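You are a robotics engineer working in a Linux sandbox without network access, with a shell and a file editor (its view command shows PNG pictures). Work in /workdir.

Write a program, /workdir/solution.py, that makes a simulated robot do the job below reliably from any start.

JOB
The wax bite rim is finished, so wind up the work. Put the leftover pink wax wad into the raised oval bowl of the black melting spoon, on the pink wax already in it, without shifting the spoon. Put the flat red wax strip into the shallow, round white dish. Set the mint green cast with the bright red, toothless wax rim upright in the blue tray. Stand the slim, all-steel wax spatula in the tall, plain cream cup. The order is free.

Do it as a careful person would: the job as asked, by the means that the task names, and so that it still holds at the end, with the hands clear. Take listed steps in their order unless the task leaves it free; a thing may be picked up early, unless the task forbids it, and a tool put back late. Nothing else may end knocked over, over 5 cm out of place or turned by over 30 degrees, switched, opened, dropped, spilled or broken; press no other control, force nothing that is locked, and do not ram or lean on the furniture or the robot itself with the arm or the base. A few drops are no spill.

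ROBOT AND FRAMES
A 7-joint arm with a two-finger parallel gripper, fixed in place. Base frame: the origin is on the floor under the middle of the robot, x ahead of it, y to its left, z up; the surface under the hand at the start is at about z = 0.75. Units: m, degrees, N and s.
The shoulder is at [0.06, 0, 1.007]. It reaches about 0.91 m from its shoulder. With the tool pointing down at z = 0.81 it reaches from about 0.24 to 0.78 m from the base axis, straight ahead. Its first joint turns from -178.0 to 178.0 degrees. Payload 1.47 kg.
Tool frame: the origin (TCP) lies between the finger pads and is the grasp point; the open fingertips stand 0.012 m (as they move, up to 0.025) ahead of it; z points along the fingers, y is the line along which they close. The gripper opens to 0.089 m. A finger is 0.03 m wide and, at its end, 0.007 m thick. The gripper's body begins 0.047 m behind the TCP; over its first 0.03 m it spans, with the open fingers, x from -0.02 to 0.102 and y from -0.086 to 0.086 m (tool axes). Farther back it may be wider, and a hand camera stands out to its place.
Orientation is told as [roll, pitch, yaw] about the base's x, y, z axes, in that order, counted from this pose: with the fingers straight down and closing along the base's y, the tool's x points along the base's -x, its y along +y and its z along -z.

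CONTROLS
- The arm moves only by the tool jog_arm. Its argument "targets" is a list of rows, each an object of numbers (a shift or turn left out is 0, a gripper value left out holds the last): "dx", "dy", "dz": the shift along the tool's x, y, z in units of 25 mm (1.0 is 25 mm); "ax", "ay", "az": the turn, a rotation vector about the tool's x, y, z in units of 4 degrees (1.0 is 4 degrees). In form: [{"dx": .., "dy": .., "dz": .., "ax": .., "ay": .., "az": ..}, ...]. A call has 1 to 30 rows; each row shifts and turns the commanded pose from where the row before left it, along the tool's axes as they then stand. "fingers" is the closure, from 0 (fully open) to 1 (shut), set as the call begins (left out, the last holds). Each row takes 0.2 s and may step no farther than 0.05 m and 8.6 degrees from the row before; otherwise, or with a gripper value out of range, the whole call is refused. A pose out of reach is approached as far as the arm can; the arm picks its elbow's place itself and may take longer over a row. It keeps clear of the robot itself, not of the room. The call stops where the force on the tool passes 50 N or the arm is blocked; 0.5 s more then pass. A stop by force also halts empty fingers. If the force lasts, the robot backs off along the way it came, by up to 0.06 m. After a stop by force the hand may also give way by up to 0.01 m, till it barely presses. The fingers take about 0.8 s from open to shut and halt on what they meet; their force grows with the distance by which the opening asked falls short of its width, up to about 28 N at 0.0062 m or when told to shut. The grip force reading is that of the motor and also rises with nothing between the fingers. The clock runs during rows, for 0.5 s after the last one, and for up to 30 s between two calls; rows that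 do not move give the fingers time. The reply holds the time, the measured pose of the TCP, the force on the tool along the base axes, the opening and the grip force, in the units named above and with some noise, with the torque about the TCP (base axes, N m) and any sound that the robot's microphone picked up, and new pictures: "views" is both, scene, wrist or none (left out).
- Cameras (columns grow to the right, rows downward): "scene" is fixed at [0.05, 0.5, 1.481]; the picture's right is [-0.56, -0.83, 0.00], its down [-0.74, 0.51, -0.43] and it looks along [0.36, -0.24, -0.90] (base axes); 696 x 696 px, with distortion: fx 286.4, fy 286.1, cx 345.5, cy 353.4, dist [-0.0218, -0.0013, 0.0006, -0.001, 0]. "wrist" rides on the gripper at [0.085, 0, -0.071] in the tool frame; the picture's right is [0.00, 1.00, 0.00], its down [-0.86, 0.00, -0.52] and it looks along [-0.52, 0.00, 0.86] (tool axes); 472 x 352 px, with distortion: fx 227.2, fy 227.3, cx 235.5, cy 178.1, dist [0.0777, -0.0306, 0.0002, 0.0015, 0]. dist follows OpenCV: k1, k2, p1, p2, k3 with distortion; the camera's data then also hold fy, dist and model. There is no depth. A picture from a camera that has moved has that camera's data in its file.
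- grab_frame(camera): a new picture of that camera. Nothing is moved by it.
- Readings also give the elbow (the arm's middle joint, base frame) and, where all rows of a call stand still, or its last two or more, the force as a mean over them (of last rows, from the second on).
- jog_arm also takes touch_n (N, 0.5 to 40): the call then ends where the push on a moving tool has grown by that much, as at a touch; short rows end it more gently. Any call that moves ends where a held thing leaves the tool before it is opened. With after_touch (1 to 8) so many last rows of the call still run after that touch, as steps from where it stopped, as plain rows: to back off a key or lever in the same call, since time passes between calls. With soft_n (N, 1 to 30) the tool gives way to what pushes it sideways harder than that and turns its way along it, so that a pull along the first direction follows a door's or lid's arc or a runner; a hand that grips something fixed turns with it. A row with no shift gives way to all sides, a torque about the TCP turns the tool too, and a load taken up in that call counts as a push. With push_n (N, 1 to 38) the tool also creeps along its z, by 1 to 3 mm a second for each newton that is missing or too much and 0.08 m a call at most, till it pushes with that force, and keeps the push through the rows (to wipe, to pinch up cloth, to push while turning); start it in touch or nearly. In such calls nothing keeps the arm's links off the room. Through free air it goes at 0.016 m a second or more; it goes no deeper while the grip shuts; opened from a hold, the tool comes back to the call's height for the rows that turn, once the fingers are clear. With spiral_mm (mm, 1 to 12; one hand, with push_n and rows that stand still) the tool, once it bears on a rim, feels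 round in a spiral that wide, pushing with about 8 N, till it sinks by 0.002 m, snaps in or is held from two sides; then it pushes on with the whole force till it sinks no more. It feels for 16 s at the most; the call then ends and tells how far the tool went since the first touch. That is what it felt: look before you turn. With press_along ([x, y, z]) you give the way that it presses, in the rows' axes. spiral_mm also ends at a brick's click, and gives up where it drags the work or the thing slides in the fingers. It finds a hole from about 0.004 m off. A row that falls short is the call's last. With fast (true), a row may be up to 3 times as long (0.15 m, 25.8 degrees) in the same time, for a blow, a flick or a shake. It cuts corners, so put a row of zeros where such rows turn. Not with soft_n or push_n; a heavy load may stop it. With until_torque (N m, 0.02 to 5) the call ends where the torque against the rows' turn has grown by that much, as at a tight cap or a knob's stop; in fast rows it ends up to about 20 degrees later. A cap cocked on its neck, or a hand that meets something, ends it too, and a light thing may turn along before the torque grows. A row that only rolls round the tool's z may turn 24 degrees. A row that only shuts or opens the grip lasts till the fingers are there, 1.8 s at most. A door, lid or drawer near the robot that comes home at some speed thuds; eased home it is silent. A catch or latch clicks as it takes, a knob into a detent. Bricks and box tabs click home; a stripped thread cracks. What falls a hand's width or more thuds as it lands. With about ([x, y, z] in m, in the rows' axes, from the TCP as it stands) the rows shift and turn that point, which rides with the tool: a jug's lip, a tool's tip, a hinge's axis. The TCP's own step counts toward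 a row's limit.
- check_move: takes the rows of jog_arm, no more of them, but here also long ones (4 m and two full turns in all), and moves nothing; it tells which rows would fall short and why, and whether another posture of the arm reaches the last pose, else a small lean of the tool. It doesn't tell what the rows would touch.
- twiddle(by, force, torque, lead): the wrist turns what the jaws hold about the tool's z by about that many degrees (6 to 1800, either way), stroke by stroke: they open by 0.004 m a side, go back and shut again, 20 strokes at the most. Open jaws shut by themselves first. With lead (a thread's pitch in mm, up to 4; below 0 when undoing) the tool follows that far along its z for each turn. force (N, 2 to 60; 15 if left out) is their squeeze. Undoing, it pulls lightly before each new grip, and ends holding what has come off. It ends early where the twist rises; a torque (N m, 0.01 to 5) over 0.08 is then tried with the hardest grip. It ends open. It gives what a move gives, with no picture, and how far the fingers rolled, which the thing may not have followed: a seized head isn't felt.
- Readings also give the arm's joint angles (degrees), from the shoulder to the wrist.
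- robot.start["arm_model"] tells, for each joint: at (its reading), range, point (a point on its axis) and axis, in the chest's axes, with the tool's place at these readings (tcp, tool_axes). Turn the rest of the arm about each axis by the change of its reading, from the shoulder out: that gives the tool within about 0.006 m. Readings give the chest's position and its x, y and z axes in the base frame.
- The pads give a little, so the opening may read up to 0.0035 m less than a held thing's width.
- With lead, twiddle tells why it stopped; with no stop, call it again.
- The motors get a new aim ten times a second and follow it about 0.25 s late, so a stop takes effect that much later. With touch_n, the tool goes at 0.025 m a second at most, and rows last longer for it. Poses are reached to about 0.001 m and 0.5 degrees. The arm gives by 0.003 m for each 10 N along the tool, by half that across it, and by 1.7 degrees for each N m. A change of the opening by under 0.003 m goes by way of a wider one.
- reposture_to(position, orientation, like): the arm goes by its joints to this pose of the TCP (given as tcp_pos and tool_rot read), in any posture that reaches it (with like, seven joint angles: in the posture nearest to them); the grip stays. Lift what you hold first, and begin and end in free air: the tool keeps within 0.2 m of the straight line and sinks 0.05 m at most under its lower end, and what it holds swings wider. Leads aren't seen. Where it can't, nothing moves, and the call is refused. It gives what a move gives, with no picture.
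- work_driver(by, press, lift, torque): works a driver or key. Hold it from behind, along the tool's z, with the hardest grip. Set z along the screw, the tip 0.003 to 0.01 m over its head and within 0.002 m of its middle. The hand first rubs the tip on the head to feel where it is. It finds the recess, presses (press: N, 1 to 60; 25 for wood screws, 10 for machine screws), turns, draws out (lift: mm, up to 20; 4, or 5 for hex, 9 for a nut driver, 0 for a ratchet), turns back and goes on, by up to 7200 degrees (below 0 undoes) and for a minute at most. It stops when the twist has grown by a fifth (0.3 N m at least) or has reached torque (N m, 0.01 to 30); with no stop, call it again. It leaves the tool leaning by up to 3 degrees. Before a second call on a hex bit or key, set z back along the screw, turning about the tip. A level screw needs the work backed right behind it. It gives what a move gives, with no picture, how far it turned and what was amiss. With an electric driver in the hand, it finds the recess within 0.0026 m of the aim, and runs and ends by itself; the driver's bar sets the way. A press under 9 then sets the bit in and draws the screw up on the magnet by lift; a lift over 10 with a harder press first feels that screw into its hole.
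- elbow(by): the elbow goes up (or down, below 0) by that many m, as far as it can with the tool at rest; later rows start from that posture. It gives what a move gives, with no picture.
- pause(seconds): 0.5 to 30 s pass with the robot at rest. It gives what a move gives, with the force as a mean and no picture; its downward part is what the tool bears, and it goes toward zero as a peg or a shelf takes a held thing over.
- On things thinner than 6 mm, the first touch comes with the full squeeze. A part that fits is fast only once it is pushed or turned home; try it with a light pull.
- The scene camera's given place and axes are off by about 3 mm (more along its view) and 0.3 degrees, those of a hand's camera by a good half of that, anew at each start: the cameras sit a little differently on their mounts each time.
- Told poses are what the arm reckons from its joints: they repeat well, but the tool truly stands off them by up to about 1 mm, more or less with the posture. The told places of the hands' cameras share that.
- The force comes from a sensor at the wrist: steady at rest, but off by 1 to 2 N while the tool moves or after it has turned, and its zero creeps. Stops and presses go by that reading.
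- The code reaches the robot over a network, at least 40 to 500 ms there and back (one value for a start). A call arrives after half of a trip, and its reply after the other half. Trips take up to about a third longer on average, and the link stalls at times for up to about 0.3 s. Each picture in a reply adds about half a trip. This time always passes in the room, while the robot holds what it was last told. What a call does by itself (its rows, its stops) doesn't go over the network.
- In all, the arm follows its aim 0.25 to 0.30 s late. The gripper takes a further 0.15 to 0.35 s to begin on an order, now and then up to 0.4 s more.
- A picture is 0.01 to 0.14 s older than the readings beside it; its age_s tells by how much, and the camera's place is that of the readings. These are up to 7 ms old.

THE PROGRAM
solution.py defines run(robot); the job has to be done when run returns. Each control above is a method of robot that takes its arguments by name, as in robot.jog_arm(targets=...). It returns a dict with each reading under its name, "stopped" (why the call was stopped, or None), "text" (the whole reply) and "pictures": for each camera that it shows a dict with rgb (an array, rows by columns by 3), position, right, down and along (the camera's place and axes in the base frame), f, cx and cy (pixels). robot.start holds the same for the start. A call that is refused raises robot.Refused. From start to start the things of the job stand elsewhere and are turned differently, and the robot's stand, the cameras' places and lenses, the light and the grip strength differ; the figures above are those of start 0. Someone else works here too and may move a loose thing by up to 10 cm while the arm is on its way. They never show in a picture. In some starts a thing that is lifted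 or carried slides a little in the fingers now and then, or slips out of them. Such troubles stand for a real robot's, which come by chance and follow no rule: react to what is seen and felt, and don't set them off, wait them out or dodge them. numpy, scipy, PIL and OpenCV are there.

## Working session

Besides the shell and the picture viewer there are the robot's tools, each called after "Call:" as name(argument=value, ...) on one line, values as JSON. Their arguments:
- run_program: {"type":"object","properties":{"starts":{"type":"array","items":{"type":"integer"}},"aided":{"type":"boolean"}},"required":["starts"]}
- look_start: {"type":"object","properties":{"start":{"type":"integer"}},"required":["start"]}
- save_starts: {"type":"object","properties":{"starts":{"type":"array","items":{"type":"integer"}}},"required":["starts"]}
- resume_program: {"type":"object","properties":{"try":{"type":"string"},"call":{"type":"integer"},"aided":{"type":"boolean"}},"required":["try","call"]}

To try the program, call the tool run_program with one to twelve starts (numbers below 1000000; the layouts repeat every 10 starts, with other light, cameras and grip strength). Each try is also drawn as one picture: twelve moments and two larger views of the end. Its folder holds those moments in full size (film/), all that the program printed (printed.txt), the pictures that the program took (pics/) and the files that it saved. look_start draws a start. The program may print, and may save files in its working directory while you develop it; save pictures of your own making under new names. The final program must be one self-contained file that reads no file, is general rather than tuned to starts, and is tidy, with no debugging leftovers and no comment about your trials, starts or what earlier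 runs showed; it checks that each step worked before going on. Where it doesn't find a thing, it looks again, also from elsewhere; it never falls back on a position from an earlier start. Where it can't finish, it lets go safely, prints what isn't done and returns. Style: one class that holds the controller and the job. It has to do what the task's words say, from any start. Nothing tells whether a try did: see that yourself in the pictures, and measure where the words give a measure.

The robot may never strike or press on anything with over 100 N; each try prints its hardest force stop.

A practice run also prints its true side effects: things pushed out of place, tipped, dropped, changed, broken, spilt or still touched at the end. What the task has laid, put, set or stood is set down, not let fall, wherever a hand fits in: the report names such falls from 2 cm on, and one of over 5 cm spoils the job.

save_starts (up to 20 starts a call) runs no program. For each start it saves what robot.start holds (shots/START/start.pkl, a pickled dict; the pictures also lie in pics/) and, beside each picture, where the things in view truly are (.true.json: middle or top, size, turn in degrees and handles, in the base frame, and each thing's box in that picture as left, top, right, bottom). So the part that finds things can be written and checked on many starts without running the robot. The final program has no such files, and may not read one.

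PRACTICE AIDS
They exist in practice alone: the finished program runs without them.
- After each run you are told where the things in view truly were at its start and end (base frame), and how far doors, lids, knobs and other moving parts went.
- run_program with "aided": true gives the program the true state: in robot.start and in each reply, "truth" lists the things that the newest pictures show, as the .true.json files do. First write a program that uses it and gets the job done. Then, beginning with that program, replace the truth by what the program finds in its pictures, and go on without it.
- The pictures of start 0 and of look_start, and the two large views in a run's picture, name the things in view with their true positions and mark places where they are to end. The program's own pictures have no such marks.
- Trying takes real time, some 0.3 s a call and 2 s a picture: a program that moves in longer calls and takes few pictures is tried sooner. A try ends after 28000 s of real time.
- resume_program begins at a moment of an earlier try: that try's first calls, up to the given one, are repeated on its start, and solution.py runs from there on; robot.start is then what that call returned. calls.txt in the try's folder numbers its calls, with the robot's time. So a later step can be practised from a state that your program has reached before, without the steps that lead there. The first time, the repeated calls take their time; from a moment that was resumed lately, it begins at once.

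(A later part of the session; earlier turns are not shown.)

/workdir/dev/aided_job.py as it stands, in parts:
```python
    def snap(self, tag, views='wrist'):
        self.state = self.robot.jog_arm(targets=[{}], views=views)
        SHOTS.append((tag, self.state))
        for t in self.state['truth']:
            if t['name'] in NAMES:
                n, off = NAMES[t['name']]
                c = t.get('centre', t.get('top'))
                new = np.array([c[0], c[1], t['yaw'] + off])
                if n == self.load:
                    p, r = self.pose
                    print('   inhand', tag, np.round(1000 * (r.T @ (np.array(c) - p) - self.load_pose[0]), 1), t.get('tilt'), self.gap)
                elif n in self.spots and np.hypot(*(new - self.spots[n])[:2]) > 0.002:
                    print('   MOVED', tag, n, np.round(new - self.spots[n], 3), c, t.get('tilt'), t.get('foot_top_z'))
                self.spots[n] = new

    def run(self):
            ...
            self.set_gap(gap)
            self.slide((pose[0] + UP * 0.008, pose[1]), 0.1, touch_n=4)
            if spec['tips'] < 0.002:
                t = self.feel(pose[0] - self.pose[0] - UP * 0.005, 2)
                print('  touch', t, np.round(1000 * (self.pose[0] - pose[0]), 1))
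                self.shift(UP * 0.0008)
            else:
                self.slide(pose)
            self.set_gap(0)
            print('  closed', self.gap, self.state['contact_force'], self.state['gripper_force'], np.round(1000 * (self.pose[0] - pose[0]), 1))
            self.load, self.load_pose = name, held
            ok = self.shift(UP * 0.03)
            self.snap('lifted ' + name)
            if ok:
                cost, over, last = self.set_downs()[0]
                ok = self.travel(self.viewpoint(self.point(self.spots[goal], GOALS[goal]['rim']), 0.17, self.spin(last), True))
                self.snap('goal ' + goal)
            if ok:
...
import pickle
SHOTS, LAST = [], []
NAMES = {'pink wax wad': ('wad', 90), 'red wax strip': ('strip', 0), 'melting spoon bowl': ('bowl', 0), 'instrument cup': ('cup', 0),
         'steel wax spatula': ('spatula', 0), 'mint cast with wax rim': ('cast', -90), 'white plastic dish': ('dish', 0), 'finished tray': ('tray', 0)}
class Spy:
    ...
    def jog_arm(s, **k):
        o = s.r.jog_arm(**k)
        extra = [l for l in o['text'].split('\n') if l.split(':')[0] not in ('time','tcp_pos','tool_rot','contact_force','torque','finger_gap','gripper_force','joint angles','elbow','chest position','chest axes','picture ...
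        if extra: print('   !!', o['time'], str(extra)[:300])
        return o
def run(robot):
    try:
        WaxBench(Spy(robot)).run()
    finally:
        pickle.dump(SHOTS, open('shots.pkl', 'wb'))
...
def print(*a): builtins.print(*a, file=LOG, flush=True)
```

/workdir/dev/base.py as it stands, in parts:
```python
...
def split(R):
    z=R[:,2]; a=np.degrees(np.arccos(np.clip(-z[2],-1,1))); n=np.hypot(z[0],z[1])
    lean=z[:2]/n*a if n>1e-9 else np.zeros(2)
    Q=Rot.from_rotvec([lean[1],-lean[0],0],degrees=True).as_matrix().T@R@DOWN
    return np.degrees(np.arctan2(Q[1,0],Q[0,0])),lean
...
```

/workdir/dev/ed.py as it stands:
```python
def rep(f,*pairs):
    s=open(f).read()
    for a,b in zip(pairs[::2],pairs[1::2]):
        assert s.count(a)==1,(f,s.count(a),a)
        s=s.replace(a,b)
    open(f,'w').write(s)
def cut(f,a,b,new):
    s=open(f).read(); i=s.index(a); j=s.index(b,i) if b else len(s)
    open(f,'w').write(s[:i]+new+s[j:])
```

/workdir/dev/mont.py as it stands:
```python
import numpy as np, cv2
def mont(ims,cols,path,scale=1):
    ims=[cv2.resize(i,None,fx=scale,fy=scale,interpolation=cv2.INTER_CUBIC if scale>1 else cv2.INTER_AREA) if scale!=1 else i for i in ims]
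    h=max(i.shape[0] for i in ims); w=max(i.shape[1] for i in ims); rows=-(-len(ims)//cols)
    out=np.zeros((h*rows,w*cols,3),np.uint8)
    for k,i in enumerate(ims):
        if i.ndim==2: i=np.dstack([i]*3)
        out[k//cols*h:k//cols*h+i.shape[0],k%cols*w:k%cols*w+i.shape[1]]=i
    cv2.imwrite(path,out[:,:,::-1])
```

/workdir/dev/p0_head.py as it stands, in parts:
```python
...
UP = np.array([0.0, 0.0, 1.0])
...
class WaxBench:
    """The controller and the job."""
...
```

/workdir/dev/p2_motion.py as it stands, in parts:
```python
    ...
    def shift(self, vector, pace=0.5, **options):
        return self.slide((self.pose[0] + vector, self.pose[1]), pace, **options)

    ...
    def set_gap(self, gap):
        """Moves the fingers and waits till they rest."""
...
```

```bash
cd /workdir; cat runs/00[67]*/log.txt | cut -c1-200 | grep -v "inhand.*\(tray\|dish\|cast\|strip\)"
```

```text
 joints [77.7, -32.3, 20.2, 136.8, 17.0, 49.4, -13.2] [77.7, -32.3, 20.2, 136.8, 17.0, 49.4, -13.2] 19.1
cast cost 0.0 spin 5 lean [0. 0. 0.] 0.089
  closed 0.0601 [0.4, 0.0, 0.2] 28.0 [0.5 0.9 0.3]
  down cost 0.1 spin -28 lean [0. 0. 0.]
  down [-0.1  0.1 -0.6] [82.2, 39.0, 14.1, 95.3, -12.2, 47.1, 35.3]
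  off goal [ 0. -1.]
 joints [85.4, 9.3, 14.1, 119.0, -22.0, 36.9, 48.6] [85.4, 9.3, 14.1, 119.0, -22.0, 36.9, 48.6] 59.2
strip cost 0.0 spin 16 lean [0. 0. 0.] 0.038
  touch True [-0.4  0.  -1.7]
  closed 0.0122 [-0.3, -0.2, 0.2] 27.5 [-0.3  0.  -0.5]
  down cost 0.0 spin 30 lean [0. 0. 0.]
  down [-0.2  0.3  0.4] [78.9, 47.4, -4.7, 79.2, 4.8, 53.5, -32.3]
  off goal [0. 1.]
 joints [68.7, 19.1, 2.0, 107.7, 17.3, 37.8, -47.0] [68.7, 19.1, 2.0, 107.7, 17.3, 37.8, -47.0] 101.6
wad cost 0.0 spin 33 lean [0. 0. 0.] 0.052
  closed 0.0 [-0.2, 0.3, 0.0] 23.3 [-0.4  0.  -0.1]
   inhand lifted wad [  4.4 -98.   31.1] 0 0.0
   inhand goal bowl [371.4 -44.4 135.8] 0 0.0
  down cost 0.0 spin 94 lean [0. 0. 0.]
   inhand over bowl [333.2 -44.1  93.8] 0 0.0
  down [-0.2  0.   2. ] [50.0, 2.8, -9.2, 134.7, 0.7, 42.5, -94.8]
   inhand down bowl [332.8 -44.3  70.8] 0 0.0
  off goal [-267.  204.]
 joints [42.6, -1.2, -17.1, 118.5, 19.4, 70.7, -117.1] [42.6, -1.2, -17.1, 118.5, 19.4, 70.7, -117.1] 136.6
spatula cost 0.1 spin -55 lean [0. 0. 0.] 0.032
  touch True [ 0.3 -0.2 -0.3]
  closed 0.0065 [0.0, 0.5, 2.2] 26.8 [0.7 0.  2. ]
   inhand lifted spatula [-0.4 -0.6  1.5] 22 0.0065
   inhand goal cup [-0.2  0.2  0.7] 22 0.0065
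  down cost 0.4 spin -104 lean [  2. -72.   0.]
   inhand over cup [-0.  -0.6  1.3] 74 0.0065
  down [-0.3  1.1 -2.5] [44.4, 20.1, 3.8, 127.1, -41.7, 97.3, 158.8]
   inhand down cup [-0.9  0.1  1.4] 73 0.0065
   MOVED check cup spatula [ 2.e-03 -6.e-03  3.e+00] [0.363, 0.068, 0.831] 71 [0.752, 0.909]
  off goal [  2. -21.]
 joints [80.5, -32.3, 20.9, 136.5, 17.3, 49.7, -13.6] [80.5, -32.3, 20.9, 136.5, 17.3, 49.7, -13.6] 17.4
cast cost 1.5 spin 177 lean [0. 0. 0.] 0.089
  closed 0.0627 [0.0, -0.2, 0.1] 27.2 [0.5 0.7 0.5]
  down cost 0.1 spin 73 lean [0. 0. 0.]
  down [ 0.5  1.  -0.2] [77.7, 50.0, 22.5, 78.3, -21.0, 55.6, -61.2]
  off goal [-1.  1.]
 joints [56.8, 37.6, 35.6, 81.5, -1.4, 63.2, -79.1] [56.8, 37.6, 35.6, 81.5, -1.4, 63.2, -79.1] 61.0
strip cost 0.2 spin -88 lean [0. 0. 0.] 0.038
  touch True [ 0.4  0.1 -1.6]
  closed 0.0125 [-0.1, 0.1, 0.5] 27.9 [ 0.4  0.1 -0.5]
  down cost 3.0 spin -60 lean [ 2. 15.  0.]
  down [ 0.  -0.   1.2] [65.9, 72.0, 37.4, 46.3, -41.7, 55.7, 74.3]
   MOVED check dish dish [ 0.    -0.002 -1.   ] [0.178, 0.766, 0.758] 0 [0.75, 0.766]
  off goal [0. 1.]
 joints [83.7, 59.1, 24.8, 46.9, -52.5, 74.3, 88.4] [83.7, 59.1, 24.8, 46.9, -52.5, 74.3, 88.4] 106.5
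wad cost 0.0 spin 8 lean [0. 0. 0.] 0.052
  closed 0.0248 [0.0, 0.0, 0.0] 27.9 [0.  0.2 0.1]
   inhand lifted wad [-0.1 -0.9 -0.3] 2 0.0248
   inhand goal bowl [-0.4  0.4 -0.2] 3 0.0248
  down cost 0.0 spin 88 lean [0. 0. 0.]
   inhand over bowl [-0.1 -0.2 -0.4] 3 0.0248
  down [-0.1  0.3  1.8] [41.3, 19.4, 6.1, 112.2, -2.7, 48.4, -86.2]
   inhand down bowl [-0.2 -0.2 -0.2] 3 0.0248
  off goal [1. 0.]
 joints [28.0, 14.0, 6.6, 100.5, 19.3, 70.1, -107.8] [28.0, 14.0, 6.6, 100.5, 19.3, 70.1, -107.8] 142.8
spatula cost 0.9 spin 182 lean [0. 0. 0.] 0.032
  touch True [ 0.3  0.4 -0.3]
  closed 0.0063 [0.6, 0.0, 2.4] 27.6 [0.7 0.5 1.9]
   inhand lifted spatula [0.4 0.1 0.3] 23 0.0063
   inhand goal cup [0.5 0.2 0.1] 23 0.0063
  down cost 0.3 spin 75 lean [-23.  68.   0.]
   inhand over cup [ 0.9 -0.2  1.3] 73 0.0063
  down [-0.  -0.1 -3.9] [1.4, 32.6, 9.8, 109.7, 67.9, 77.6, -140.5]
   inhand down cup [0.6 0.1 1.1] 73 0.0063
   MOVED check cup spatula [ 0.     0.004 -2.   ] [0.497, 0.315, 0.831] 70 [0.752, 0.909]
  off goal [-5. 19.]
```

```bash
cd /workdir/dev; python3 -c "
from geo import *
S=pickle.load(open('../runs/006_start11/shots.pkl','rb'))
ims=[]
for t,s in S:
    if t.split()[0] in('goal','over','down','check'):
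        im=s['pictures']['wrist']['rgb'].copy(); cv2.putText(im,t,(5,20),0,0.7,(255,255,0),2); ims.append(im)
mont(ims,4,'../pics/a.png',0.75)
S=pickle.load(open('../runs/006_start0/shots.pkl','rb'))
for t,s in S:
    if 'wad' in t: print(t,s['time'],s['tcp_pos'],s['truth'][0]['centre'])
"; grep -n "" ../runs/006_start0/calls.txt | sed -n 66,78p | cut -c1-150
```

```text
look wad 104.5 [0.2021, 0.465, 0.9143] [0.216, 0.509, 0.76]
hover wad 107.7 [0.2155, 0.5087, 0.8362] [0.216, 0.509, 0.76]
lifted wad 119.3 [0.2157, 0.5089, 0.8114] [0.12, 0.486, 0.76]
66:66 99.2 s jog_arm
67:67 100.8 s jog_arm
68:68 101.6 s jog_arm
69:69 103.7 s jog_arm
70:70 104.5 s jog_arm
71:71 104.7 s check_move
72:72 106.9 s jog_arm
73:73 107.7 s jog_arm
74:74 109.6 s jog_arm
75:75 110.4 s jog_arm
76:76 113.4 s jog_arm
77:77 114.4 s jog_arm
78:78 116.4 s jog_arm
```

View /workdir/pics/a.png

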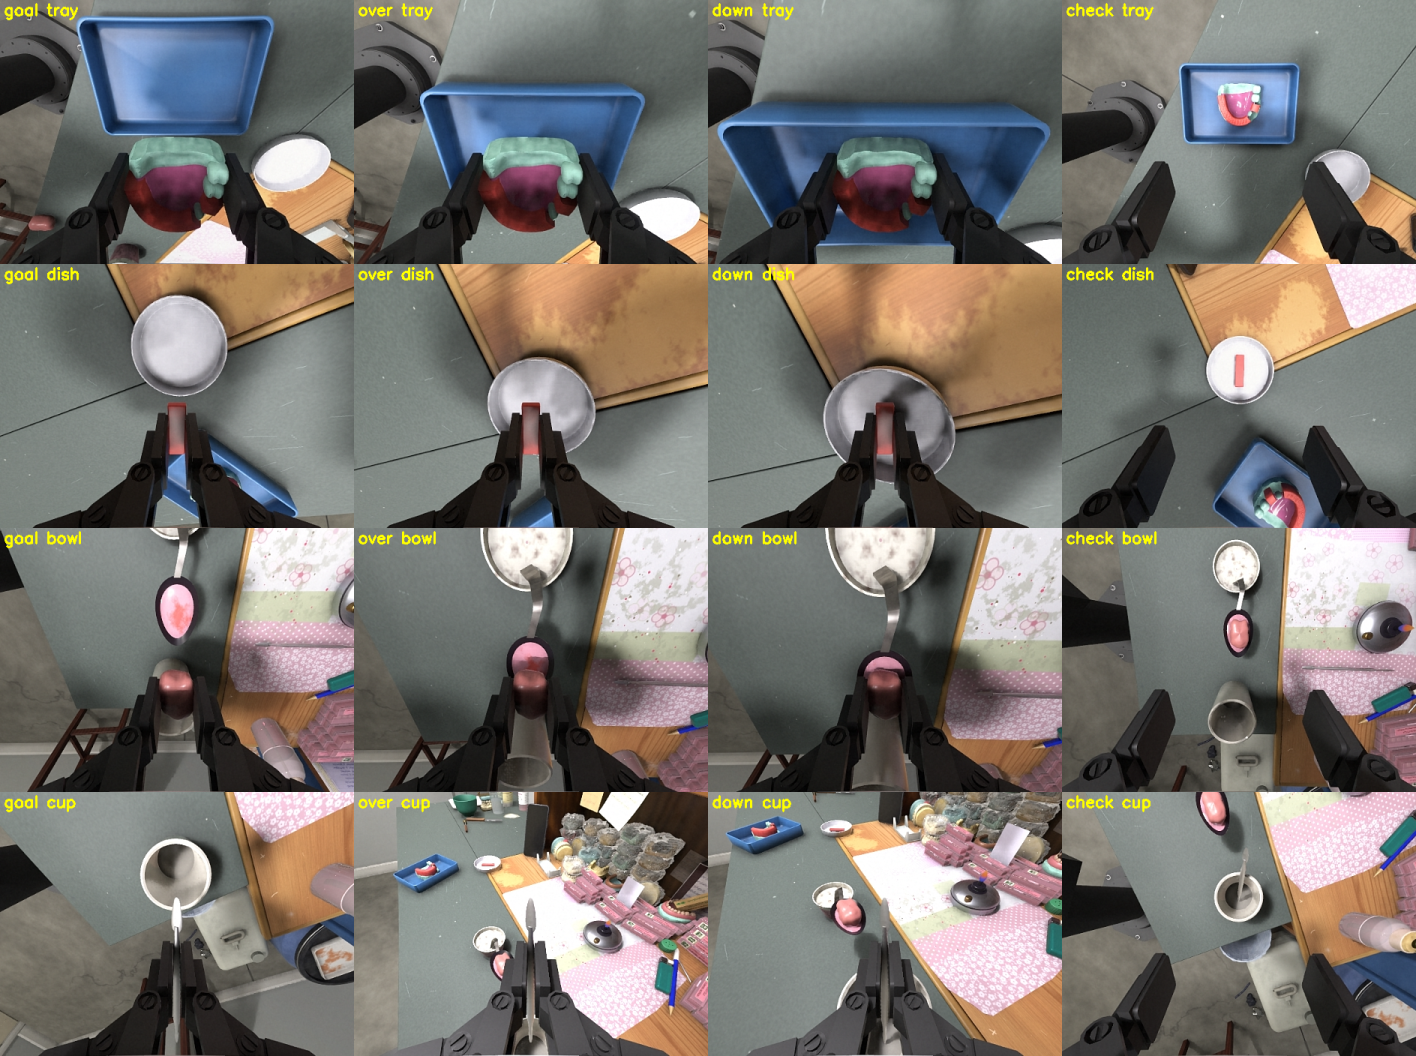

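```bash
cd /workdir/dev; python3 - <<'EOF'
from ed import *
rep('aided_job.py',"""            self.set_gap(0)
""","""            self.snap('at ' + name)
            if np.hypot(*(old - self.spots[name])[:2]) > 0.003:
                self.shift(UP * 0.05); continue
            self.set_gap(0)
""","""        if extra:""","""        for t in o.get('truth', []):
            if t['name'] in NAMES:
                c = np.array(t.get('centre', t.get('top')))
                if t['name'] in WAS and np.linalg.norm(c - WAS[t['name']]) > 0.015 and NAMES[t['name']][0] != ME[0].load:
                    print('   >> moved', o['time'], t['name'], WAS[t['name']], c, 'tcp', o['tcp_pos'])
                WAS[t['name']] = c
        if extra:""","SHOTS, LAST = [], []","SHOTS, ME, WAS = [], [], {}","        WaxBench(Spy(robot)).run()","        ME.append(WaxBench(Spy(robot))); ME[0].run()",
"                    print('   inhand',","                    if np.linalg.norm(r.T @ (np.array(c) - p) - self.load_pose[0]) > 0.0025: print('   inhand',")
EOF
cat p0_head.py p1_geom.py p2_motion.py p4_plan.py aided_job.py > ../solution.py
```

```text
(no output)
```

Call:
run_program(starts=[2,3,4,5,6,7,8,9,10,16,18,19], aided=true)

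```text
start 2: the program ran to its end; ended at 200 s after 129 calls; force stops 0; side effects: none; picture: runs/007_start2/film.png
truly, at the start (base frame, m): pink wax wad middle [0.326, 0.186, 0.76], turned 92.0 degrees; melting spoon bowl top [0.387, 0.353, 0.815], turned -45.0 degrees; red wax strip middle [0.226, 0.301, 0.752], turned 141.0 degrees; white plastic dish middle [0.145, 0.761, 0.758], turned 15.0 degrees; mint cast with wax rim middle [0.399, 0.601, 0.766], turned 0.0 degrees; finished tray top [0.117, 0.479, 0.754], turned 84.0 degrees; steel wax spatula middle [0.455, 0.456, 0.754], turned 133.0 degrees; instrument cup middle [0.426, 0.216, 0.798], turned -72.0 degrees; blue job tray middle [0.117, 0.479, 0.765], turned 84.0 degrees
truly, at the end (base frame, m): pink wax wad middle [0.386, 0.352, 0.828], turned 46.0 degrees; melting spoon bowl top [0.387, 0.353, 0.815], turned -45.0 degrees; red wax strip middle [0.145, 0.753, 0.756], turned 144.0 degrees; white plastic dish middle [0.145, 0.761, 0.758], turned 15.0 degrees; mint cast with wax rim middle [0.117, 0.479, 0.769], turned -6.0 degrees; finished tray top [0.117, 0.48, 0.754], turned 84.0 degrees; steel wax spatula middle [0.416, 0.233, 0.831], turned 119.0 degrees; instrument cup middle [0.426, 0.216, 0.798], turned -72.0 degrees; torch head middle [0.69, 0.301, 0.828], turned -45.0 degrees; alcohol torch bottle middle [0.689, 0.301, 0.807], turned -45.0 degrees; wax melting spoon middle [0.351, 0.384, 0.787], turned -45.0 degrees; white note middle [0.656, 0.462, 1.012], turned -45.0 degrees; wick holder middle [0.554, 0.528, 0.777], turned -45.0 degrees; tooth case lid middle [0.771, 0.397, 0.811], turned to -0.0 degrees (shut 0.0, open 150.0); tooth case lid middle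 [0.759, 0.417, 0.811], turned to -0.0 degrees (shut 0.0, open 150.0); tooth case lid middle [0.782, 0.372, 0.795], turned to -0.0 degrees (shut 0.0, open 150.0)
truly, parts that move: tooth case lid turns from 0 (shut) to 150 (open) degrees: -0 at the start, -0 to -0 on the way, -0 at the end; tooth case lid turns from 0 (shut) to 150 (open) degrees: -0 at the start, -0 to -0 on the way, -0 at the end; tooth case lid turns from 0 (shut) to 150 (open) degrees: -0 at the start, -0 to -0 on the way, -0 at the end; tooth case lid turns from 0 (shut) to 150 (open) degrees: -0 at the start, -0 to -0 on the way, -0 at the end; tooth case lid turns from 0 (shut) to 150 (open) degrees: -0 at the start, -0 to -0 on the way, -0 at the end; tooth case lid turns from 0 (shut) to 150 (open) degrees: -0 at the start, -0 to -0 on the way, -0 at the end; tooth case lid turns from 0 (shut) to 150 (open) degrees: -0 at the start, -0 to -0 on the way, -0 at the end; tooth case lid turns from 0 (shut) to 150 (open) degrees: -0 at the start, -0 to -0 on the way, -0 at the end

start 3: the program ran to its end; ended at 211 s after 130 calls; force stops 0; side effects: none; picture: runs/007_start3/film.png
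truly, at the start (base frame, m): pink wax wad middle [0.149, 0.301, 0.76], turned 55.0 degrees; melting spoon bowl top [0.387, 0.282, 0.815], turned -45.0 degrees; red wax strip middle [0.409, 0.145, 0.752], turned -120.0 degrees; white plastic dish middle [0.209, 0.672, 0.758], turned -11.0 degrees; mint cast with wax rim middle [0.407, 0.521, 0.766], turned 171.0 degrees; finished tray top [0.116, 0.45, 0.754], turned -170.0 degrees; steel wax spatula middle [0.474, 0.363, 0.754], turned 111.0 degrees; instrument cup middle [0.528, 0.189, 0.798], turned -121.0 degrees; white note middle [0.656, 0.392, 1.012], turned -45.0 degrees; torch head middle [0.69, 0.23, 0.828], turned -45.0 degrees; wax melting spoon middle [0.351, 0.313, 0.787], turned -45.0 degrees; cream note middle [0.504, 0.536, 1.012], turned -45.0 degrees; alcohol torch bottle middle [0.689, 0.231, 0.807], turned -45.0 degrees; wick holder middle [0.554, 0.457, 0.777], turned -45.0 degrees; beige note middle [0.452, 0.598, 1.012], turned -45.0 degrees; cream study cast middle [0.635, 0.549, 1.074], turned -31.0 degrees
truly, at the end (base frame, m): pink wax wad middle [0.386, 0.281, 0.828], turned 48.0 degrees; melting spoon bowl top [0.387, 0.282, 0.815], turned -45.0 degrees; red wax strip middle [0.209, 0.672, 0.756], turned -72.0 degrees; white plastic dish middle [0.209, 0.672, 0.758], turned -11.0 degrees; mint cast with wax rim middle [0.116, 0.449, 0.769], turned -95.0 degrees; finished tray top [0.116, 0.45, 0.754], turned -170.0 degrees; steel wax spatula middle [0.526, 0.209, 0.831], turned 96.0 degrees; instrument cup middle [0.528, 0.189, 0.798], turned -121.0 degrees; torch head middle [0.69, 0.23, 0.828], turned -45.0 degrees; alcohol torch bottle middle [0.689, 0.231, 0.807], turned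 -45.0 degrees; white note middle [0.656, 0.392, 1.012], turned -45.0 degrees; tooth case lid middle [0.771, 0.326, 0.811], turned to -0.0 degrees (shut 0.0, open 150.0); tooth case lid middle [0.759, 0.347, 0.811], turned to -0.0 degrees (shut 0.0, open 150.0); tooth case lid middle [0.782, 0.301, 0.795], turned to -0.0 degrees (shut 0.0, open 150.0); tooth case middle [0.771, 0.326, 0.803], turned -130.0 degrees; tooth case lid middle [0.769, 0.327, 0.795], turned to -0.0 degrees (shut 0.0, open 150.0)
truly, parts that move: tooth case lid turns from 0 (shut) to 150 (open) degrees: -0 at the start, -0 to -0 on the way, -0 at the end; tooth case lid turns from 0 (shut) to 150 (open) degrees: -0 at the start, -0 to -0 on the way, -0 at the end; tooth case lid turns from 0 (shut) to 150 (open) degrees: -0 at the start, -0 to -0 on the way, -0 at the end; tooth case lid turns from 0 (shut) to 150 (open) degrees: -0 at the start, -0 to -0 on the way, -0 at the end; tooth case lid turns from 0 (shut) to 150 (open) degrees: -0 at the start, -0 to -0 on the way, -0 at the end; tooth case lid turns from 0 (shut) to 150 (open) degrees: -0 at the start, -0 to -0 on the way, -0 at the end; tooth case lid turns from 0 (shut) to 150 (open) degrees: -0 at the start, -0 to -0 on the way, -0 at the end; tooth case lid turns from 0 (shut) to 150 (open) degrees: -0 at the start, -0 to -0 on the way, -0 at the end

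start 4: the program ran to its end; ended at 236 s after 141 calls; force stops 0; side effects: none; picture: runs/007_start4/film.png
truly, at the start (base frame, m): pink wax wad middle [0.346, 0.427, 0.76], turned -71.0 degrees; melting spoon bowl top [0.458, 0.282, 0.815], turned -45.0 degrees; red wax strip middle [0.44, 0.188, 0.752], turned -112.0 degrees; white plastic dish middle [0.275, 0.714, 0.758], turned 142.0 degrees; mint cast with wax rim middle [0.411, 0.547, 0.766], turned 73.0 degrees; finished tray top [0.124, 0.639, 0.754], turned 29.0 degrees; steel wax spatula middle [0.605, 0.301, 0.754], turned -57.0 degrees; instrument cup middle [0.498, 0.136, 0.798], turned 4.0 degrees; wax melting spoon middle [0.422, 0.313, 0.787], turned -45.0 degrees
truly, at the end (base frame, m): pink wax wad middle [0.459, 0.282, 0.828], turned -132.0 degrees; melting spoon bowl top [0.458, 0.282, 0.815], turned -45.0 degrees; white plastic dish middle [0.275, 0.714, 0.758], turned 142.0 degrees; mint cast with wax rim middle [0.125, 0.64, 0.769], turned 119.0 degrees; finished tray top [0.124, 0.639, 0.754], turned 29.0 degrees; steel wax spatula middle [0.509, 0.12, 0.831], turned -58.0 degrees; instrument cup middle [0.498, 0.136, 0.798], turned 3.0 degrees; wax melting spoon middle [0.422, 0.313, 0.787], turned -45.0 degrees; torch head middle [0.761, 0.23, 0.828], turned -45.0 degrees; white note middle [0.727, 0.392, 1.012], turned -45.0 degrees; alcohol torch bottle middle [0.76, 0.231, 0.807], turned -45.0 degrees; wick holder middle [0.625, 0.457, 0.777], turned -45.0 degrees; oilcloth mat middle [0.568, 0.47, 0.75], turned -45.0 degrees; steel spirit lamp middle [0.625, 0.457, 0.767], turned -45.0 degrees; teal lighter middle [0.747, 0.4, 0.757], turned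 76.0 degrees; beige note middle [0.523, 0.598, 1.012], turned -45.0 degrees
truly, parts that move: tooth case lid turns from 0 (shut) to 150 (open) degrees: -0 at the start, -0 to -0 on the way, -0 at the end; tooth case lid turns from 0 (shut) to 150 (open) degrees: -0 at the start, -0 to -0 on the way, -0 at the end; tooth case lid turns from 0 (shut) to 150 (open) degrees: -0 at the start, -0 to -0 on the way, -0 at the end; tooth case lid turns from 0 (shut) to 150 (open) degrees: -0 at the start, -0 to -0 on the way, -0 at the end; tooth case lid turns from 0 (shut) to 150 (open) degrees: -0 at the start, -0 to -0 on the way, -0 at the end; tooth case lid turns from 0 (shut) to 150 (open) degrees: -0 at the start, -0 to -0 on the way, -0 at the end; tooth case lid turns from 0 (shut) to 150 (open) degrees: -0 at the start, -0 to -0 on the way, -0 at the end; tooth case lid turns from 0 (shut) to 150 (open) degrees: -0 at the start, -0 to -0 on the way, -0 at the end

start 5: the program ran to its end; ended at 230 s after 129 calls; force stops 0; side effects: none; picture: runs/007_start5/film.png
truly, at the start (base frame, m): pink wax wad middle [0.298, 0.51, 0.76], turned -51.0 degrees; melting spoon bowl top [0.422, 0.317, 0.815], turned -45.0 degrees; red wax strip middle [0.428, 0.393, 0.752], turned -64.0 degrees; white plastic dish middle [0.23, 0.717, 0.758], turned -97.0 degrees; mint cast with wax rim middle [0.419, 0.526, 0.766], turned 79.0 degrees; finished tray top [0.109, 0.518, 0.754], turned 34.0 degrees; steel wax spatula middle [0.526, 0.41, 0.754], turned 153.0 degrees; instrument cup middle [0.479, 0.234, 0.798], turned -135.0 degrees; wax melting spoon middle [0.387, 0.349, 0.787], turned -45.0 degrees; blue job tray middle [0.109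, 0.518, 0.765], turned 34.0 degrees; cream note middle [0.539, 0.571, 1.012], turned -45.0 degrees; beige note middle [0.488, 0.633, 1.012], turned -45.0 degrees
truly, at the end (base frame, m): pink wax wad middle [0.423, 0.317, 0.828], turned -134.0 degrees; melting spoon bowl top [0.422, 0.317, 0.815], turned -45.0 degrees; red wax strip middle [0.428, 0.393, 0.752], turned -64.0 degrees; white plastic dish middle [0.23, 0.716, 0.758], turned -97.0 degrees; mint cast with wax rim middle [0.109, 0.519, 0.769], turned 109.0 degrees; finished tray top [0.109, 0.518, 0.754], turned 34.0 degrees; steel wax spatula middle [0.479, 0.249, 0.826], turned -81.0 degrees; instrument cup middle [0.479, 0.234, 0.798], turned -135.0 degrees; torch head middle [0.725, 0.265, 0.828], turned -45.0 degrees; alcohol torch bottle middle [0.725, 0.266, 0.807], turned -45.0 degrees; white note middle [0.691, 0.427, 1.012], turned -45.0 degrees; wax melting spoon middle [0.387, 0.349, 0.787], turned -45.0 degrees; wick holder middle [0.59, 0.492, 0.777], turned -45.0 degrees; cream note middle [0.539, 0.571, 1.012], turned -45.0 degrees; steel spirit lamp middle [0.59, 0.492, 0.767], turned -45.0 degrees; oilcloth mat middle [0.533, 0.505, 0.75], turned -45.0 degrees
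truly, parts that move: tooth case lid turns from 0 (shut) to 150 (open) degrees: -0 at the start, -0 to -0 on the way, -0 at the end; tooth case lid turns from 0 (shut) to 150 (open) degrees: -0 at the start, -0 to -0 on the way, -0 at the end; tooth case lid turns from 0 (shut) to 150 (open) degrees: -0 at the start, -0 to -0 on the way, -0 at the end; tooth case lid turns from 0 (shut) to 150 (open) degrees: -0 at the start, -0 to -0 on the way, -0 at the end; tooth case lid turns from 0 (shut) to 150 (open) degrees: -0 at the start, -0 to -0 on the way, -0 at the end; lighter button slides from 0 (shut) to 4 (open) mm: -0 at the start, -0 to -0 on the way, -0 at the end

start 6: the program ran to its end; ended at 199 s after 129 calls; force stops 0; side effects: none; picture: runs/007_start6/film.png
truly, at the start (base frame, m): pink wax wad middle [0.264, 0.4, 0.76], turned 60.0 degrees; melting spoon bowl top [0.422, 0.317, 0.815], turned -45.0 degrees; red wax strip middle [0.305, 0.441, 0.752], turned -112.0 degrees; white plastic dish middle [0.22, 0.716, 0.758], turned -116.0 degrees; mint cast with wax rim middle [0.449, 0.505, 0.766], turned 28.0 degrees; finished tray top [0.116, 0.496, 0.754], turned -21.0 degrees; steel wax spatula middle [0.542, 0.363, 0.754], turned 125.0 degrees; instrument cup middle [0.424, 0.15, 0.798], turned 91.0 degrees
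truly, at the end (base frame, m): pink wax wad middle [0.421, 0.317, 0.828], turned 47.0 degrees; melting spoon bowl top [0.422, 0.317, 0.815], turned -45.0 degrees; red wax strip middle [0.222, 0.716, 0.756], turned -12.0 degrees; white plastic dish middle [0.22, 0.716, 0.758], turned -116.0 degrees; mint cast with wax rim middle [0.117, 0.496, 0.769], turned 54.0 degrees; finished tray top [0.116, 0.496, 0.754], turned -21.0 degrees; steel wax spatula middle [0.415, 0.168, 0.831], turned 113.0 degrees; instrument cup middle [0.424, 0.15, 0.798], turned 91.0 degrees; torch head middle [0.725, 0.265, 0.828], turned -45.0 degrees; wax melting spoon middle [0.387, 0.349, 0.787], turned -45.0 degrees; alcohol torch bottle middle [0.725, 0.266, 0.807], turned -45.0 degrees; white note middle [0.691, 0.427, 1.012], turned -45.0 degrees
truly, parts that move: tooth case lid turns from 0 (shut) to 150 (open) degrees: -0 at the start, -0 to -0 on the way, -0 at the end; tooth case lid turns from 0 (shut) to 150 (open) degrees: -0 at the start, -0 to -0 on the way, -0 at the end; tooth case lid turns from 0 (shut) to 150 (open) degrees: -0 at the start, -0 to -0 on the way, -0 at the end; tooth case lid turns from 0 (shut) to 150 (open) degrees: -0 at the start, -0 to -0 on the way, -0 at the end; tooth case lid turns from 0 (shut) to 150 (open) degrees: -0 at the start, -0 to -0 on the way, -0 at the end; tooth case lid turns from 0 (shut) to 150 (open) degrees: -0 at the start, -0 to -0 on the way, -0 at the end; tooth case lid turns from 0 (shut) to 150 (open) degrees: -0 at the start, -0 to -0 on the way, -0 at the end

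start 7: the program ran to its end; ended at 215 s after 131 calls; force stops 0; side effects: none; picture: runs/007_start7/film.png
truly, at the start (base frame, m): pink wax wad middle [0.363, 0.269, 0.76], turned -74.0 degrees; melting spoon bowl top [0.523, -0.025, 0.815], turned -90.0 degrees; red wax strip middle [0.381, 0.067, 0.752], turned 93.0 degrees; white plastic dish middle [0.66, 0.386, 0.758], turned -123.0 degrees; mint cast with wax rim middle [0.672, 0.202, 0.766], turned -5.0 degrees; finished tray top [0.424, 0.458, 0.754], turned -100.0 degrees; steel wax spatula middle [0.63, -0.07, 0.754], turned -97.0 degrees; instrument cup middle [0.448, -0.158, 0.798], turned -102.0 degrees; wax melting spoon middle [0.52, 0.023, 0.787], turned -90.0 degrees
truly, at the end (base frame, m): pink wax wad middle [0.524, -0.026, 0.828], turned -177.0 degrees; melting spoon bowl top [0.523, -0.025, 0.815], turned -90.0 degrees; mint cast with wax rim middle [0.423, 0.458, 0.769], turned 6.0 degrees; finished tray top [0.424, 0.458, 0.754], turned -100.0 degrees; steel wax spatula middle [0.445, -0.178, 0.831], turned -100.0 degrees; instrument cup middle [0.448, -0.158, 0.798], turned -102.0 degrees; wax melting spoon middle [0.52, 0.023, 0.787], turned -90.0 degrees; torch head middle [0.7, -0.276, 0.828], turned -90.0 degrees; white note middle [0.791, -0.137, 1.012], turned -90.0 degrees; alcohol torch bottle middle [0.7, -0.275, 0.807], turned -90.0 degrees; cream note middle [0.785, 0.072, 1.012], turned -90.0 degrees; wick holder middle [0.765, -0.019, 0.777], turned -90.0 degrees; oilcloth mat middle [0.734, 0.03, 0.75], turned -90.0 degrees; steel spirit lamp middle [0.765, -0.019, 0.767], turned -90.0 degrees; teal lighter middle [0.812, -0.146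, 0.757], turned 31.0 degrees; beige note middle [0.793, 0.153, 1.012], turned -90.0 degrees
truly, parts that move: tooth case lid turns from 0 (shut) to 150 (open) degrees: -0 at the start, -0 to -0 on the way, -0 at the end; tooth case lid turns from 0 (shut) to 150 (open) degrees: -0 at the start, -0 to -0 on the way, -0 at the end; tooth case lid turns from 0 (shut) to 150 (open) degrees: -0 at the start, -0 to -0 on the way, -0 at the end; tooth case lid turns from 0 (shut) to 150 (open) degrees: -0 at the start, -0 to -0 on the way, -0 at the end; tooth case lid turns from 0 (shut) to 150 (open) degrees: -0 at the start, -0 to -0 on the way, -0 at the end; tooth case lid turns from 0 (shut) to 150 (open) degrees: -0 at the start, -0 to -0 on the way, -0 at the end; tooth case lid turns from 0 (shut) to 150 (open) degrees: -0 at the start, -0 to -0 on the way, -0 at the end; tooth case lid turns from 0 (shut) to 150 (open) degrees: -0 at the start, -0 to -0 on the way, -0 at the end

start 8: the program ran to its end; ended at 228 s after 146 calls; force stops 0; side effects: none; picture: runs/007_start8/film.png
truly, at the start (base frame, m): pink wax wad middle [0.359, 0.228, 0.76], turned 115.0 degrees; melting spoon bowl top [0.523, -0.075, 0.815], turned -90.0 degrees; red wax strip middle [0.366, -0.083, 0.752], turned 155.0 degrees; white plastic dish middle [0.632, 0.297, 0.758], turned 4.0 degrees; mint cast with wax rim middle [0.653, 0.104, 0.766], turned 53.0 degrees; finished tray top [0.455, 0.451, 0.754], turned -169.0 degrees; steel wax spatula middle [0.649, -0.126, 0.754], turned 94.0 degrees; instrument cup middle [0.534, -0.223, 0.798], turned 151.0 degrees; white note middle [0.791, -0.187, 1.012], turned -90.0 degrees; cream note middle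 [0.785, 0.022, 1.012], turned -90.0 degrees; wax melting spoon middle [0.52, -0.027, 0.787], turned -90.0 degrees; beige note middle [0.793, 0.103, 1.012], turned -90.0 degrees; torch head middle [0.7, -0.326, 0.828], turned -90.0 degrees
truly, at the end (base frame, m): pink wax wad middle [0.522, -0.074, 0.828], turned 0.0 degrees; melting spoon bowl top [0.523, -0.075, 0.815], turned -90.0 degrees; red wax strip middle [0.632, 0.297, 0.756], turned -153.0 degrees; white plastic dish middle [0.632, 0.297, 0.758], turned 4.0 degrees; mint cast with wax rim middle [0.455, 0.452, 0.769], turned 86.0 degrees; finished tray top [0.455, 0.451, 0.754], turned -169.0 degrees; steel wax spatula middle [0.527, -0.242, 0.831], turned 66.0 degrees; instrument cup middle [0.534, -0.223, 0.798], turned 151.0 degrees; white note middle [0.791, -0.187, 1.012], turned -90.0 degrees; torch head middle [0.7, -0.326, 0.828], turned -90.0 degrees; alcohol torch bottle middle [0.7, -0.325, 0.807], turned -90.0 degrees; wax melting spoon middle [0.52, -0.027, 0.787], turned -90.0 degrees; cream note middle [0.785, 0.022, 1.012], turned -90.0 degrees; wick holder middle [0.765, -0.069, 0.777], turned -90.0 degrees; steel spirit lamp middle [0.765, -0.069, 0.767], turned -90.0 degrees; oilcloth mat middle [0.734, -0.02, 0.75], turned -90.0 degrees
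truly, parts that move: tooth case lid turns from 0 (shut) to 150 (open) degrees: -0 at the start, -0 to -0 on the way, -0 at the end; tooth case lid turns from 0 (shut) to 150 (open) degrees: -0 at the start, -0 to -0 on the way, -0 at the end; tooth case lid turns from 0 (shut) to 150 (open) degrees: -0 at the start, -0 to -0 on the way, -0 at the end; tooth case lid turns from 0 (shut) to 150 (open) degrees: -0 at the start, -0 to -0 on the way, -0 at the end; tooth case lid turns from 0 (shut) to 150 (open) degrees: -0 at the start, -0 to -0 on the way, -0 at the end; tooth case lid turns from 0 (shut) to 150 (open) degrees: -0 at the start, -0 to -0 on the way, -0 at the end

start 9: the program ran to its end; ended at 221 s after 131 calls; force stops 0; side effects: none; picture: runs/007_start9/film.png
truly, at the start (base frame, m): pink wax wad middle [0.544, 0.256, 0.76], turned 119.0 degrees; melting spoon bowl top [0.493, 0.317, 0.815], turned -45.0 degrees; red wax strip middle [0.364, 0.46, 0.752], turned 161.0 degrees; white plastic dish middle [0.275, 0.703, 0.758], turned 131.0 degrees; mint cast with wax rim middle [0.519, 0.479, 0.766], turned -131.0 degrees; finished tray top [0.129, 0.6, 0.754], turned -93.0 degrees; steel wax spatula middle [0.638, 0.39, 0.754], turned 140.0 degrees; instrument cup middle [0.406, 0.219, 0.798], turned 127.0 degrees; wax melting spoon middle [0.457, 0.349, 0.787], turned -45.0 degrees; white note middle [0.762, 0.427, 1.012], turned -45.0 degrees; cream note middle [0.61, 0.571, 1.012], turned -45.0 degrees; torch head middle [0.796, 0.265, 0.828], turned -45.0 degrees
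truly, at the end (base frame, m): pink wax wad middle [0.493, 0.317, 0.828], turned 48.0 degrees; melting spoon bowl top [0.493, 0.317, 0.815], turned -45.0 degrees; red wax strip middle [0.276, 0.704, 0.756], turned 163.0 degrees; white plastic dish middle [0.275, 0.703, 0.758], turned 131.0 degrees; mint cast with wax rim middle [0.129, 0.6, 0.769], turned -94.0 degrees; finished tray top [0.129, 0.6, 0.754], turned -93.0 degrees; steel wax spatula middle [0.418, 0.203, 0.83], turned 125.0 degrees; instrument cup middle [0.406, 0.219, 0.798], turned 127.0 degrees; wax melting spoon middle [0.457, 0.349, 0.787], turned -45.0 degrees; cream note middle [0.61, 0.571, 1.012], turned -45.0 degrees; oilcloth mat middle [0.604, 0.506, 0.75], turned -45.0 degrees; beige note middle [0.558, 0.633, 1.012], turned -45.0 degrees; white note middle [0.762, 0.427, 1.012], turned -45.0 degrees; wick holder middle [0.66, 0.492, 0.777], turned -45.0 degrees; steel spirit lamp middle [0.66, 0.492, 0.767], turned -45.0 degrees; torch head middle [0.796, 0.265, 0.828], turned -45.0 degrees
truly, parts that move: tooth case lid turns from 0 (shut) to 150 (open) degrees: -0 at the start, -0 to -0 on the way, -0 at the end; tooth case lid turns from 0 (shut) to 150 (open) degrees: -0 at the start, -0 to -0 on the way, -0 at the end; tooth case lid turns from 0 (shut) to 150 (open) degrees: -0 at the start, -0 to -0 on the way, -0 at the end; tooth case lid turns from 0 (shut) to 150 (open) degrees: -0 at the start, -0 to -0 on the way, -0 at the end; lighter button slides from 0 (shut) to 4 (open) mm: -0 at the start, -0 to -0 on the way, -0 at the end

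start 10: the program ran to its end; ended at 207 s after 130 calls; force stops 0; side effects: none; picture: runs/007_start10/film.png
truly, at the start (base frame, m): pink wax wad middle [0.216, 0.509, 0.76], turned -164.0 degrees; melting spoon bowl top [0.387, 0.282, 0.815], turned -45.0 degrees; red wax strip middle [0.53, 0.187, 0.752], turned -142.0 degrees; white plastic dish middle [0.222, 0.628, 0.758], turned -131.0 degrees; mint cast with wax rim middle [0.391, 0.453, 0.766], turned 59.0 degrees; finished tray top [0.018, 0.598, 0.754], turned 141.0 degrees; steel wax spatula middle [0.517, 0.339, 0.754], turned -21.0 degrees; instrument cup middle [0.361, 0.089, 0.798], turned -114.0 degrees; wax melting spoon middle [0.351, 0.313, 0.787], turned -45.0 degrees; beige note middle [0.452, 0.598, 1.012], turned -45.0 degrees; cream note middle [0.504, 0.536, 1.012], turned -45.0 degrees; yellow note middle [0.37, 0.679, 1.027], turned -45.0 degrees; oilcloth mat middle [0.498, 0.47, 0.75], turned -45.0 degrees; yellow study cast middle [0.507, 0.677, 1.074], turned -55.0 degrees; blue study cast middle [0.571, 0.613, 1.071], turned -43.0 degrees; white note middle [0.656, 0.392, 1.012], turned -45.0 degrees
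truly, at the end (base frame, m): pink wax wad middle [0.388, 0.282, 0.828], turned -132.0 degrees; melting spoon bowl top [0.387, 0.282, 0.815], turned -45.0 degrees; white plastic dish middle [0.222, 0.628, 0.758], turned -131.0 degrees; mint cast with wax rim middle [0.017, 0.597, 0.769], turned 66.0 degrees; finished tray top [0.018, 0.598, 0.754], turned 141.0 degrees; steel wax spatula middle [0.362, 0.068, 0.831], turned -88.0 degrees; instrument cup middle [0.361, 0.089, 0.798], turned -114.0 degrees; wax melting spoon middle [0.351, 0.313, 0.787], turned -45.0 degrees; torch head middle [0.69, 0.23, 0.828], turned -45.0 degrees; alcohol torch bottle middle [0.689, 0.231, 0.807], turned -45.0 degrees; white note middle [0.656, 0.392, 1.012], turned -45.0 degrees; wick holder middle [0.554, 0.457, 0.777], turned -45.0 degrees; oilcloth mat middle [0.498, 0.47, 0.75], turned -45.0 degrees; cream note middle [0.504, 0.536, 1.012], turned -45.0 degrees; steel spirit lamp middle [0.554, 0.457, 0.767], turned -45.0 degrees
truly, parts that move: tooth case lid turns from 0 (shut) to 150 (open) degrees: -0 at the start, -0 to -0 on the way, -0 at the end; tooth case lid turns from 0 (shut) to 150 (open) degrees: -0 at the start, -0 to -0 on the way, -0 at the end; tooth case lid turns from 0 (shut) to 150 (open) degrees: -0 at the start, -0 to -0 on the way, -0 at the end; tooth case lid turns from 0 (shut) to 150 (open) degrees: -0 at the start, -0 to -0 on the way, -0 at the end; tooth case lid turns from 0 (shut) to 150 (open) degrees: -0 at the start, -0 to -0 on the way, -0 at the end; tooth case lid turns from 0 (shut) to 150 (open) degrees: -0 at the start, -0 to -0 on the way, -0 at the end

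start 16: the program ran to its end; ended at 252 s after 163 calls; force stops 0; side effects: none; picture: runs/007_start16/film.png
truly, at the start (base frame, m): pink wax wad middle [0.264, 0.4, 0.76], turned 60.0 degrees; melting spoon bowl top [0.422, 0.317, 0.815], turned -45.0 degrees; red wax strip middle [0.305, 0.441, 0.752], turned -112.0 degrees; white plastic dish middle [0.22, 0.716, 0.758], turned -116.0 degrees; mint cast with wax rim middle [0.449, 0.505, 0.766], turned 28.0 degrees; finished tray top [0.116, 0.496, 0.754], turned -21.0 degrees; steel wax spatula middle [0.542, 0.363, 0.754], turned 125.0 degrees; instrument cup middle [0.424, 0.15, 0.798], turned 91.0 degrees; beige note middle [0.488, 0.633, 1.012], turned -45.0 degrees; cream note middle [0.539, 0.571, 1.012], turned -45.0 degrees; wax melting spoon middle [0.387, 0.349, 0.787], turned -45.0 degrees; yellow note middle [0.406, 0.715, 1.027], turned -45.0 degrees; blue job tray middle [0.116, 0.496, 0.765], turned -21.0 degrees; blue study cast middle [0.606, 0.649, 1.071], turned -43.0 degrees; white note middle [0.691, 0.427, 1.012], turned -45.0 degrees
truly, at the end (base frame, m): pink wax wad middle [0.421, 0.318, 0.828], turned 45.0 degrees; melting spoon bowl top [0.422, 0.317, 0.815], turned -45.0 degrees; red wax strip middle [0.219, 0.717, 0.756], turned -73.0 degrees; white plastic dish middle [0.22, 0.717, 0.758], turned -116.0 degrees; mint cast with wax rim middle [0.117, 0.496, 0.769], turned 54.0 degrees; finished tray top [0.116, 0.496, 0.754], turned -21.0 degrees; steel wax spatula middle [0.415, 0.168, 0.831], turned 113.0 degrees; instrument cup middle [0.424, 0.15, 0.798], turned 91.0 degrees; torch head middle [0.725, 0.265, 0.828], turned -45.0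 degrees; wax melting spoon middle [0.387, 0.349, 0.787], turned -45.0 degrees; alcohol torch bottle middle [0.725, 0.266, 0.807], turned -45.0 degrees; white note middle [0.691, 0.427, 1.012], turned -45.0 degrees
truly, parts that move: tooth case lid turns from 0 (shut) to 150 (open) degrees: -0 at the start, -0 to -0 on the way, -0 at the end; tooth case lid turns from 0 (shut) to 150 (open) degrees: -0 at the start, -0 to -0 on the way, -0 at the end; tooth case lid turns from 0 (shut) to 150 (open) degrees: -0 at the start, -0 to -0 on the way, -0 at the end; tooth case lid turns from 0 (shut) to 150 (open) degrees: -0 at the start, -0 to -0 on the way, -0 at the end; tooth case lid turns from 0 (shut) to 150 (open) degrees: -0 at the start, -0 to -0 on the way, -0 at the end

start 18: the program ran to its end; ended at 226 s after 130 calls; force stops 0; side effects: none; picture: runs/007_start18/film.png
truly, at the start (base frame, m): pink wax wad middle [0.359, 0.228, 0.76], turned 115.0 degrees; melting spoon bowl top [0.523, -0.075, 0.815], turned -90.0 degrees; red wax strip middle [0.366, -0.083, 0.752], turned 155.0 degrees; white plastic dish middle [0.632, 0.297, 0.758], turned 4.0 degrees; mint cast with wax rim middle [0.653, 0.104, 0.766], turned 53.0 degrees; finished tray top [0.455, 0.451, 0.754], turned -169.0 degrees; steel wax spatula middle [0.649, -0.126, 0.754], turned 94.0 degrees; instrument cup middle [0.534, -0.223, 0.798], turned 151.0 degrees; blue job tray middle [0.455, 0.451, 0.765], turned -169.0 degrees
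truly, at the end (base frame, m): pink wax wad middle [0.523, -0.074, 0.828], turned 2.0 degrees; melting spoon bowl top [0.523, -0.075, 0.815], turned -90.0 degrees; red wax strip middle [0.632, 0.297, 0.756], turned -153.0 degrees; white plastic dish middle [0.632, 0.297, 0.758], turned 4.0 degrees; mint cast with wax rim middle [0.455, 0.451, 0.769], turned 86.0 degrees; finished tray top [0.455, 0.451, 0.754], turned -169.0 degrees; steel wax spatula middle [0.526, -0.242, 0.831], turned 66.0 degrees; instrument cup middle [0.534, -0.223, 0.798], turned 151.0 degrees; white note middle [0.791, -0.187, 1.012], turned -90.0 degrees; torch head middle [0.7, -0.326, 0.828], turned -90.0 degrees; alcohol torch bottle middle [0.7, -0.325, 0.807], turned -90.0 degrees; wax melting spoon middle [0.52, -0.027, 0.787], turned -90.0 degrees; cream note middle [0.785, 0.022, 1.012], turned -90.0 degrees; wick holder middle [0.765, -0.069, 0.777], turned -90.0 degrees; steel spirit lamp middle [0.765, -0.069, 0.767], turned -90.0 degrees; oilcloth mat middle [0.734, -0.02, 0.75], turned -90.0 degrees
truly, parts that move: tooth case lid turns from 0 (shut) to 150 (open) degrees: -0 at the start, -0 to -0 on the way, -0 at the end; tooth case lid turns from 0 (shut) to 150 (open) degrees: -0 at the start, -0 to -0 on the way, -0 at the end; tooth case lid turns from 0 (shut) to 150 (open) degrees: -0 at the start, -0 to -0 on the way, -0 at the end; tooth case lid turns from 0 (shut) to 150 (open) degrees: -0 at the start, -0 to -0 on the way, -0 at the end; tooth case lid turns from 0 (shut) to 150 (open) degrees: -0 at the start, -0 to -0 on the way, -0 at the end; tooth case lid turns from 0 (shut) to 150 (open) degrees: -0 at the start, -0 to -0 on the way, -0 at the end

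start 19: the program ran to its end; ended at 219 s after 129 calls; force stops 0; side effects: none; picture: runs/007_start19/film.png
truly, at the start (base frame, m): pink wax wad middle [0.544, 0.256, 0.76], turned 119.0 degrees; melting spoon bowl top [0.493, 0.317, 0.815], turned -45.0 degrees; red wax strip middle [0.364, 0.46, 0.752], turned 161.0 degrees; white plastic dish middle [0.276, 0.703, 0.758], turned 131.0 degrees; mint cast with wax rim middle [0.519, 0.479, 0.766], turned -131.0 degrees; finished tray top [0.129, 0.6, 0.754], turned -93.0 degrees; steel wax spatula middle [0.638, 0.39, 0.754], turned 139.0 degrees; instrument cup middle [0.407, 0.218, 0.798], turned 126.0 degrees; cream note middle [0.61, 0.571, 1.012], turned -45.0 degrees; beige note middle [0.559, 0.633, 1.012], turned -45.0 degrees; yellow note middle [0.477, 0.715, 1.027], turned -45.0 degrees; wax melting spoon middle [0.457, 0.349, 0.787], turned -45.0 degrees; blue study cast middle [0.677, 0.648, 1.071], turned -43.0 degrees; white note middle [0.762, 0.427, 1.012], turned -45.0 degrees; yellow study cast middle [0.613, 0.713, 1.074], turned -55.0 degrees; cream study cast middle [0.741, 0.584, 1.074], turned -31.0 degrees
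truly, at the end (base frame, m): pink wax wad middle [0.492, 0.317, 0.828], turned 48.0 degrees; melting spoon bowl top [0.493, 0.317, 0.815], turned -45.0 degrees; red wax strip middle [0.275, 0.703, 0.756], turned 163.0 degrees; white plastic dish middle [0.276, 0.703, 0.758], turned 131.0 degrees; mint cast with wax rim middle [0.128, 0.6, 0.769], turned -94.0 degrees; finished tray top [0.129, 0.6, 0.754], turned -93.0 degrees; steel wax spatula middle [0.419, 0.201, 0.832], turned 126.0 degrees; instrument cup middle [0.407, 0.218, 0.798], turned 126.0 degrees; wax melting spoon middle [0.457, 0.349, 0.787], turned -45.0 degrees; cream note middle [0.61, 0.571, 1.012], turned -45.0 degrees; oilcloth mat middle [0.604, 0.505, 0.75], turned -45.0 degrees; beige note middle [0.559, 0.633, 1.012], turned -45.0 degrees; white note middle [0.762, 0.427, 1.012], turned -45.0 degrees; steel spirit lamp middle [0.661, 0.492, 0.767], turned -45.0 degrees; torch head middle [0.796, 0.265, 0.828], turned -45.0 degrees; alcohol torch bottle middle [0.795, 0.266, 0.807], turned -45.0 degrees
truly, parts that move: tooth case lid turns from 0 (shut) to 150 (open) degrees: -0 at the start, -0 to -0 on the way, -0 at the end; tooth case lid turns from 0 (shut) to 150 (open) degrees: -0 at the start, -0 to -0 on the way, -0 at the end; tooth case lid turns from 0 (shut) to 150 (open) degrees: -0 at the start, -0 to -0 on the way, -0 at the end; tooth case lid turns from 0 (shut) to 150 (open) degrees: -0 at the start, -0 to -0 on the way, -0 at the end; tooth case lid turns from 0 (shut) to 150 (open) degrees: -0 at the start, -0 to -0 on the way, -0 at the end; tooth case lid turns from 0 (shut) to 150 (open) degrees: -0 at the start, -0 to -0 on the way, -0 at the end
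```

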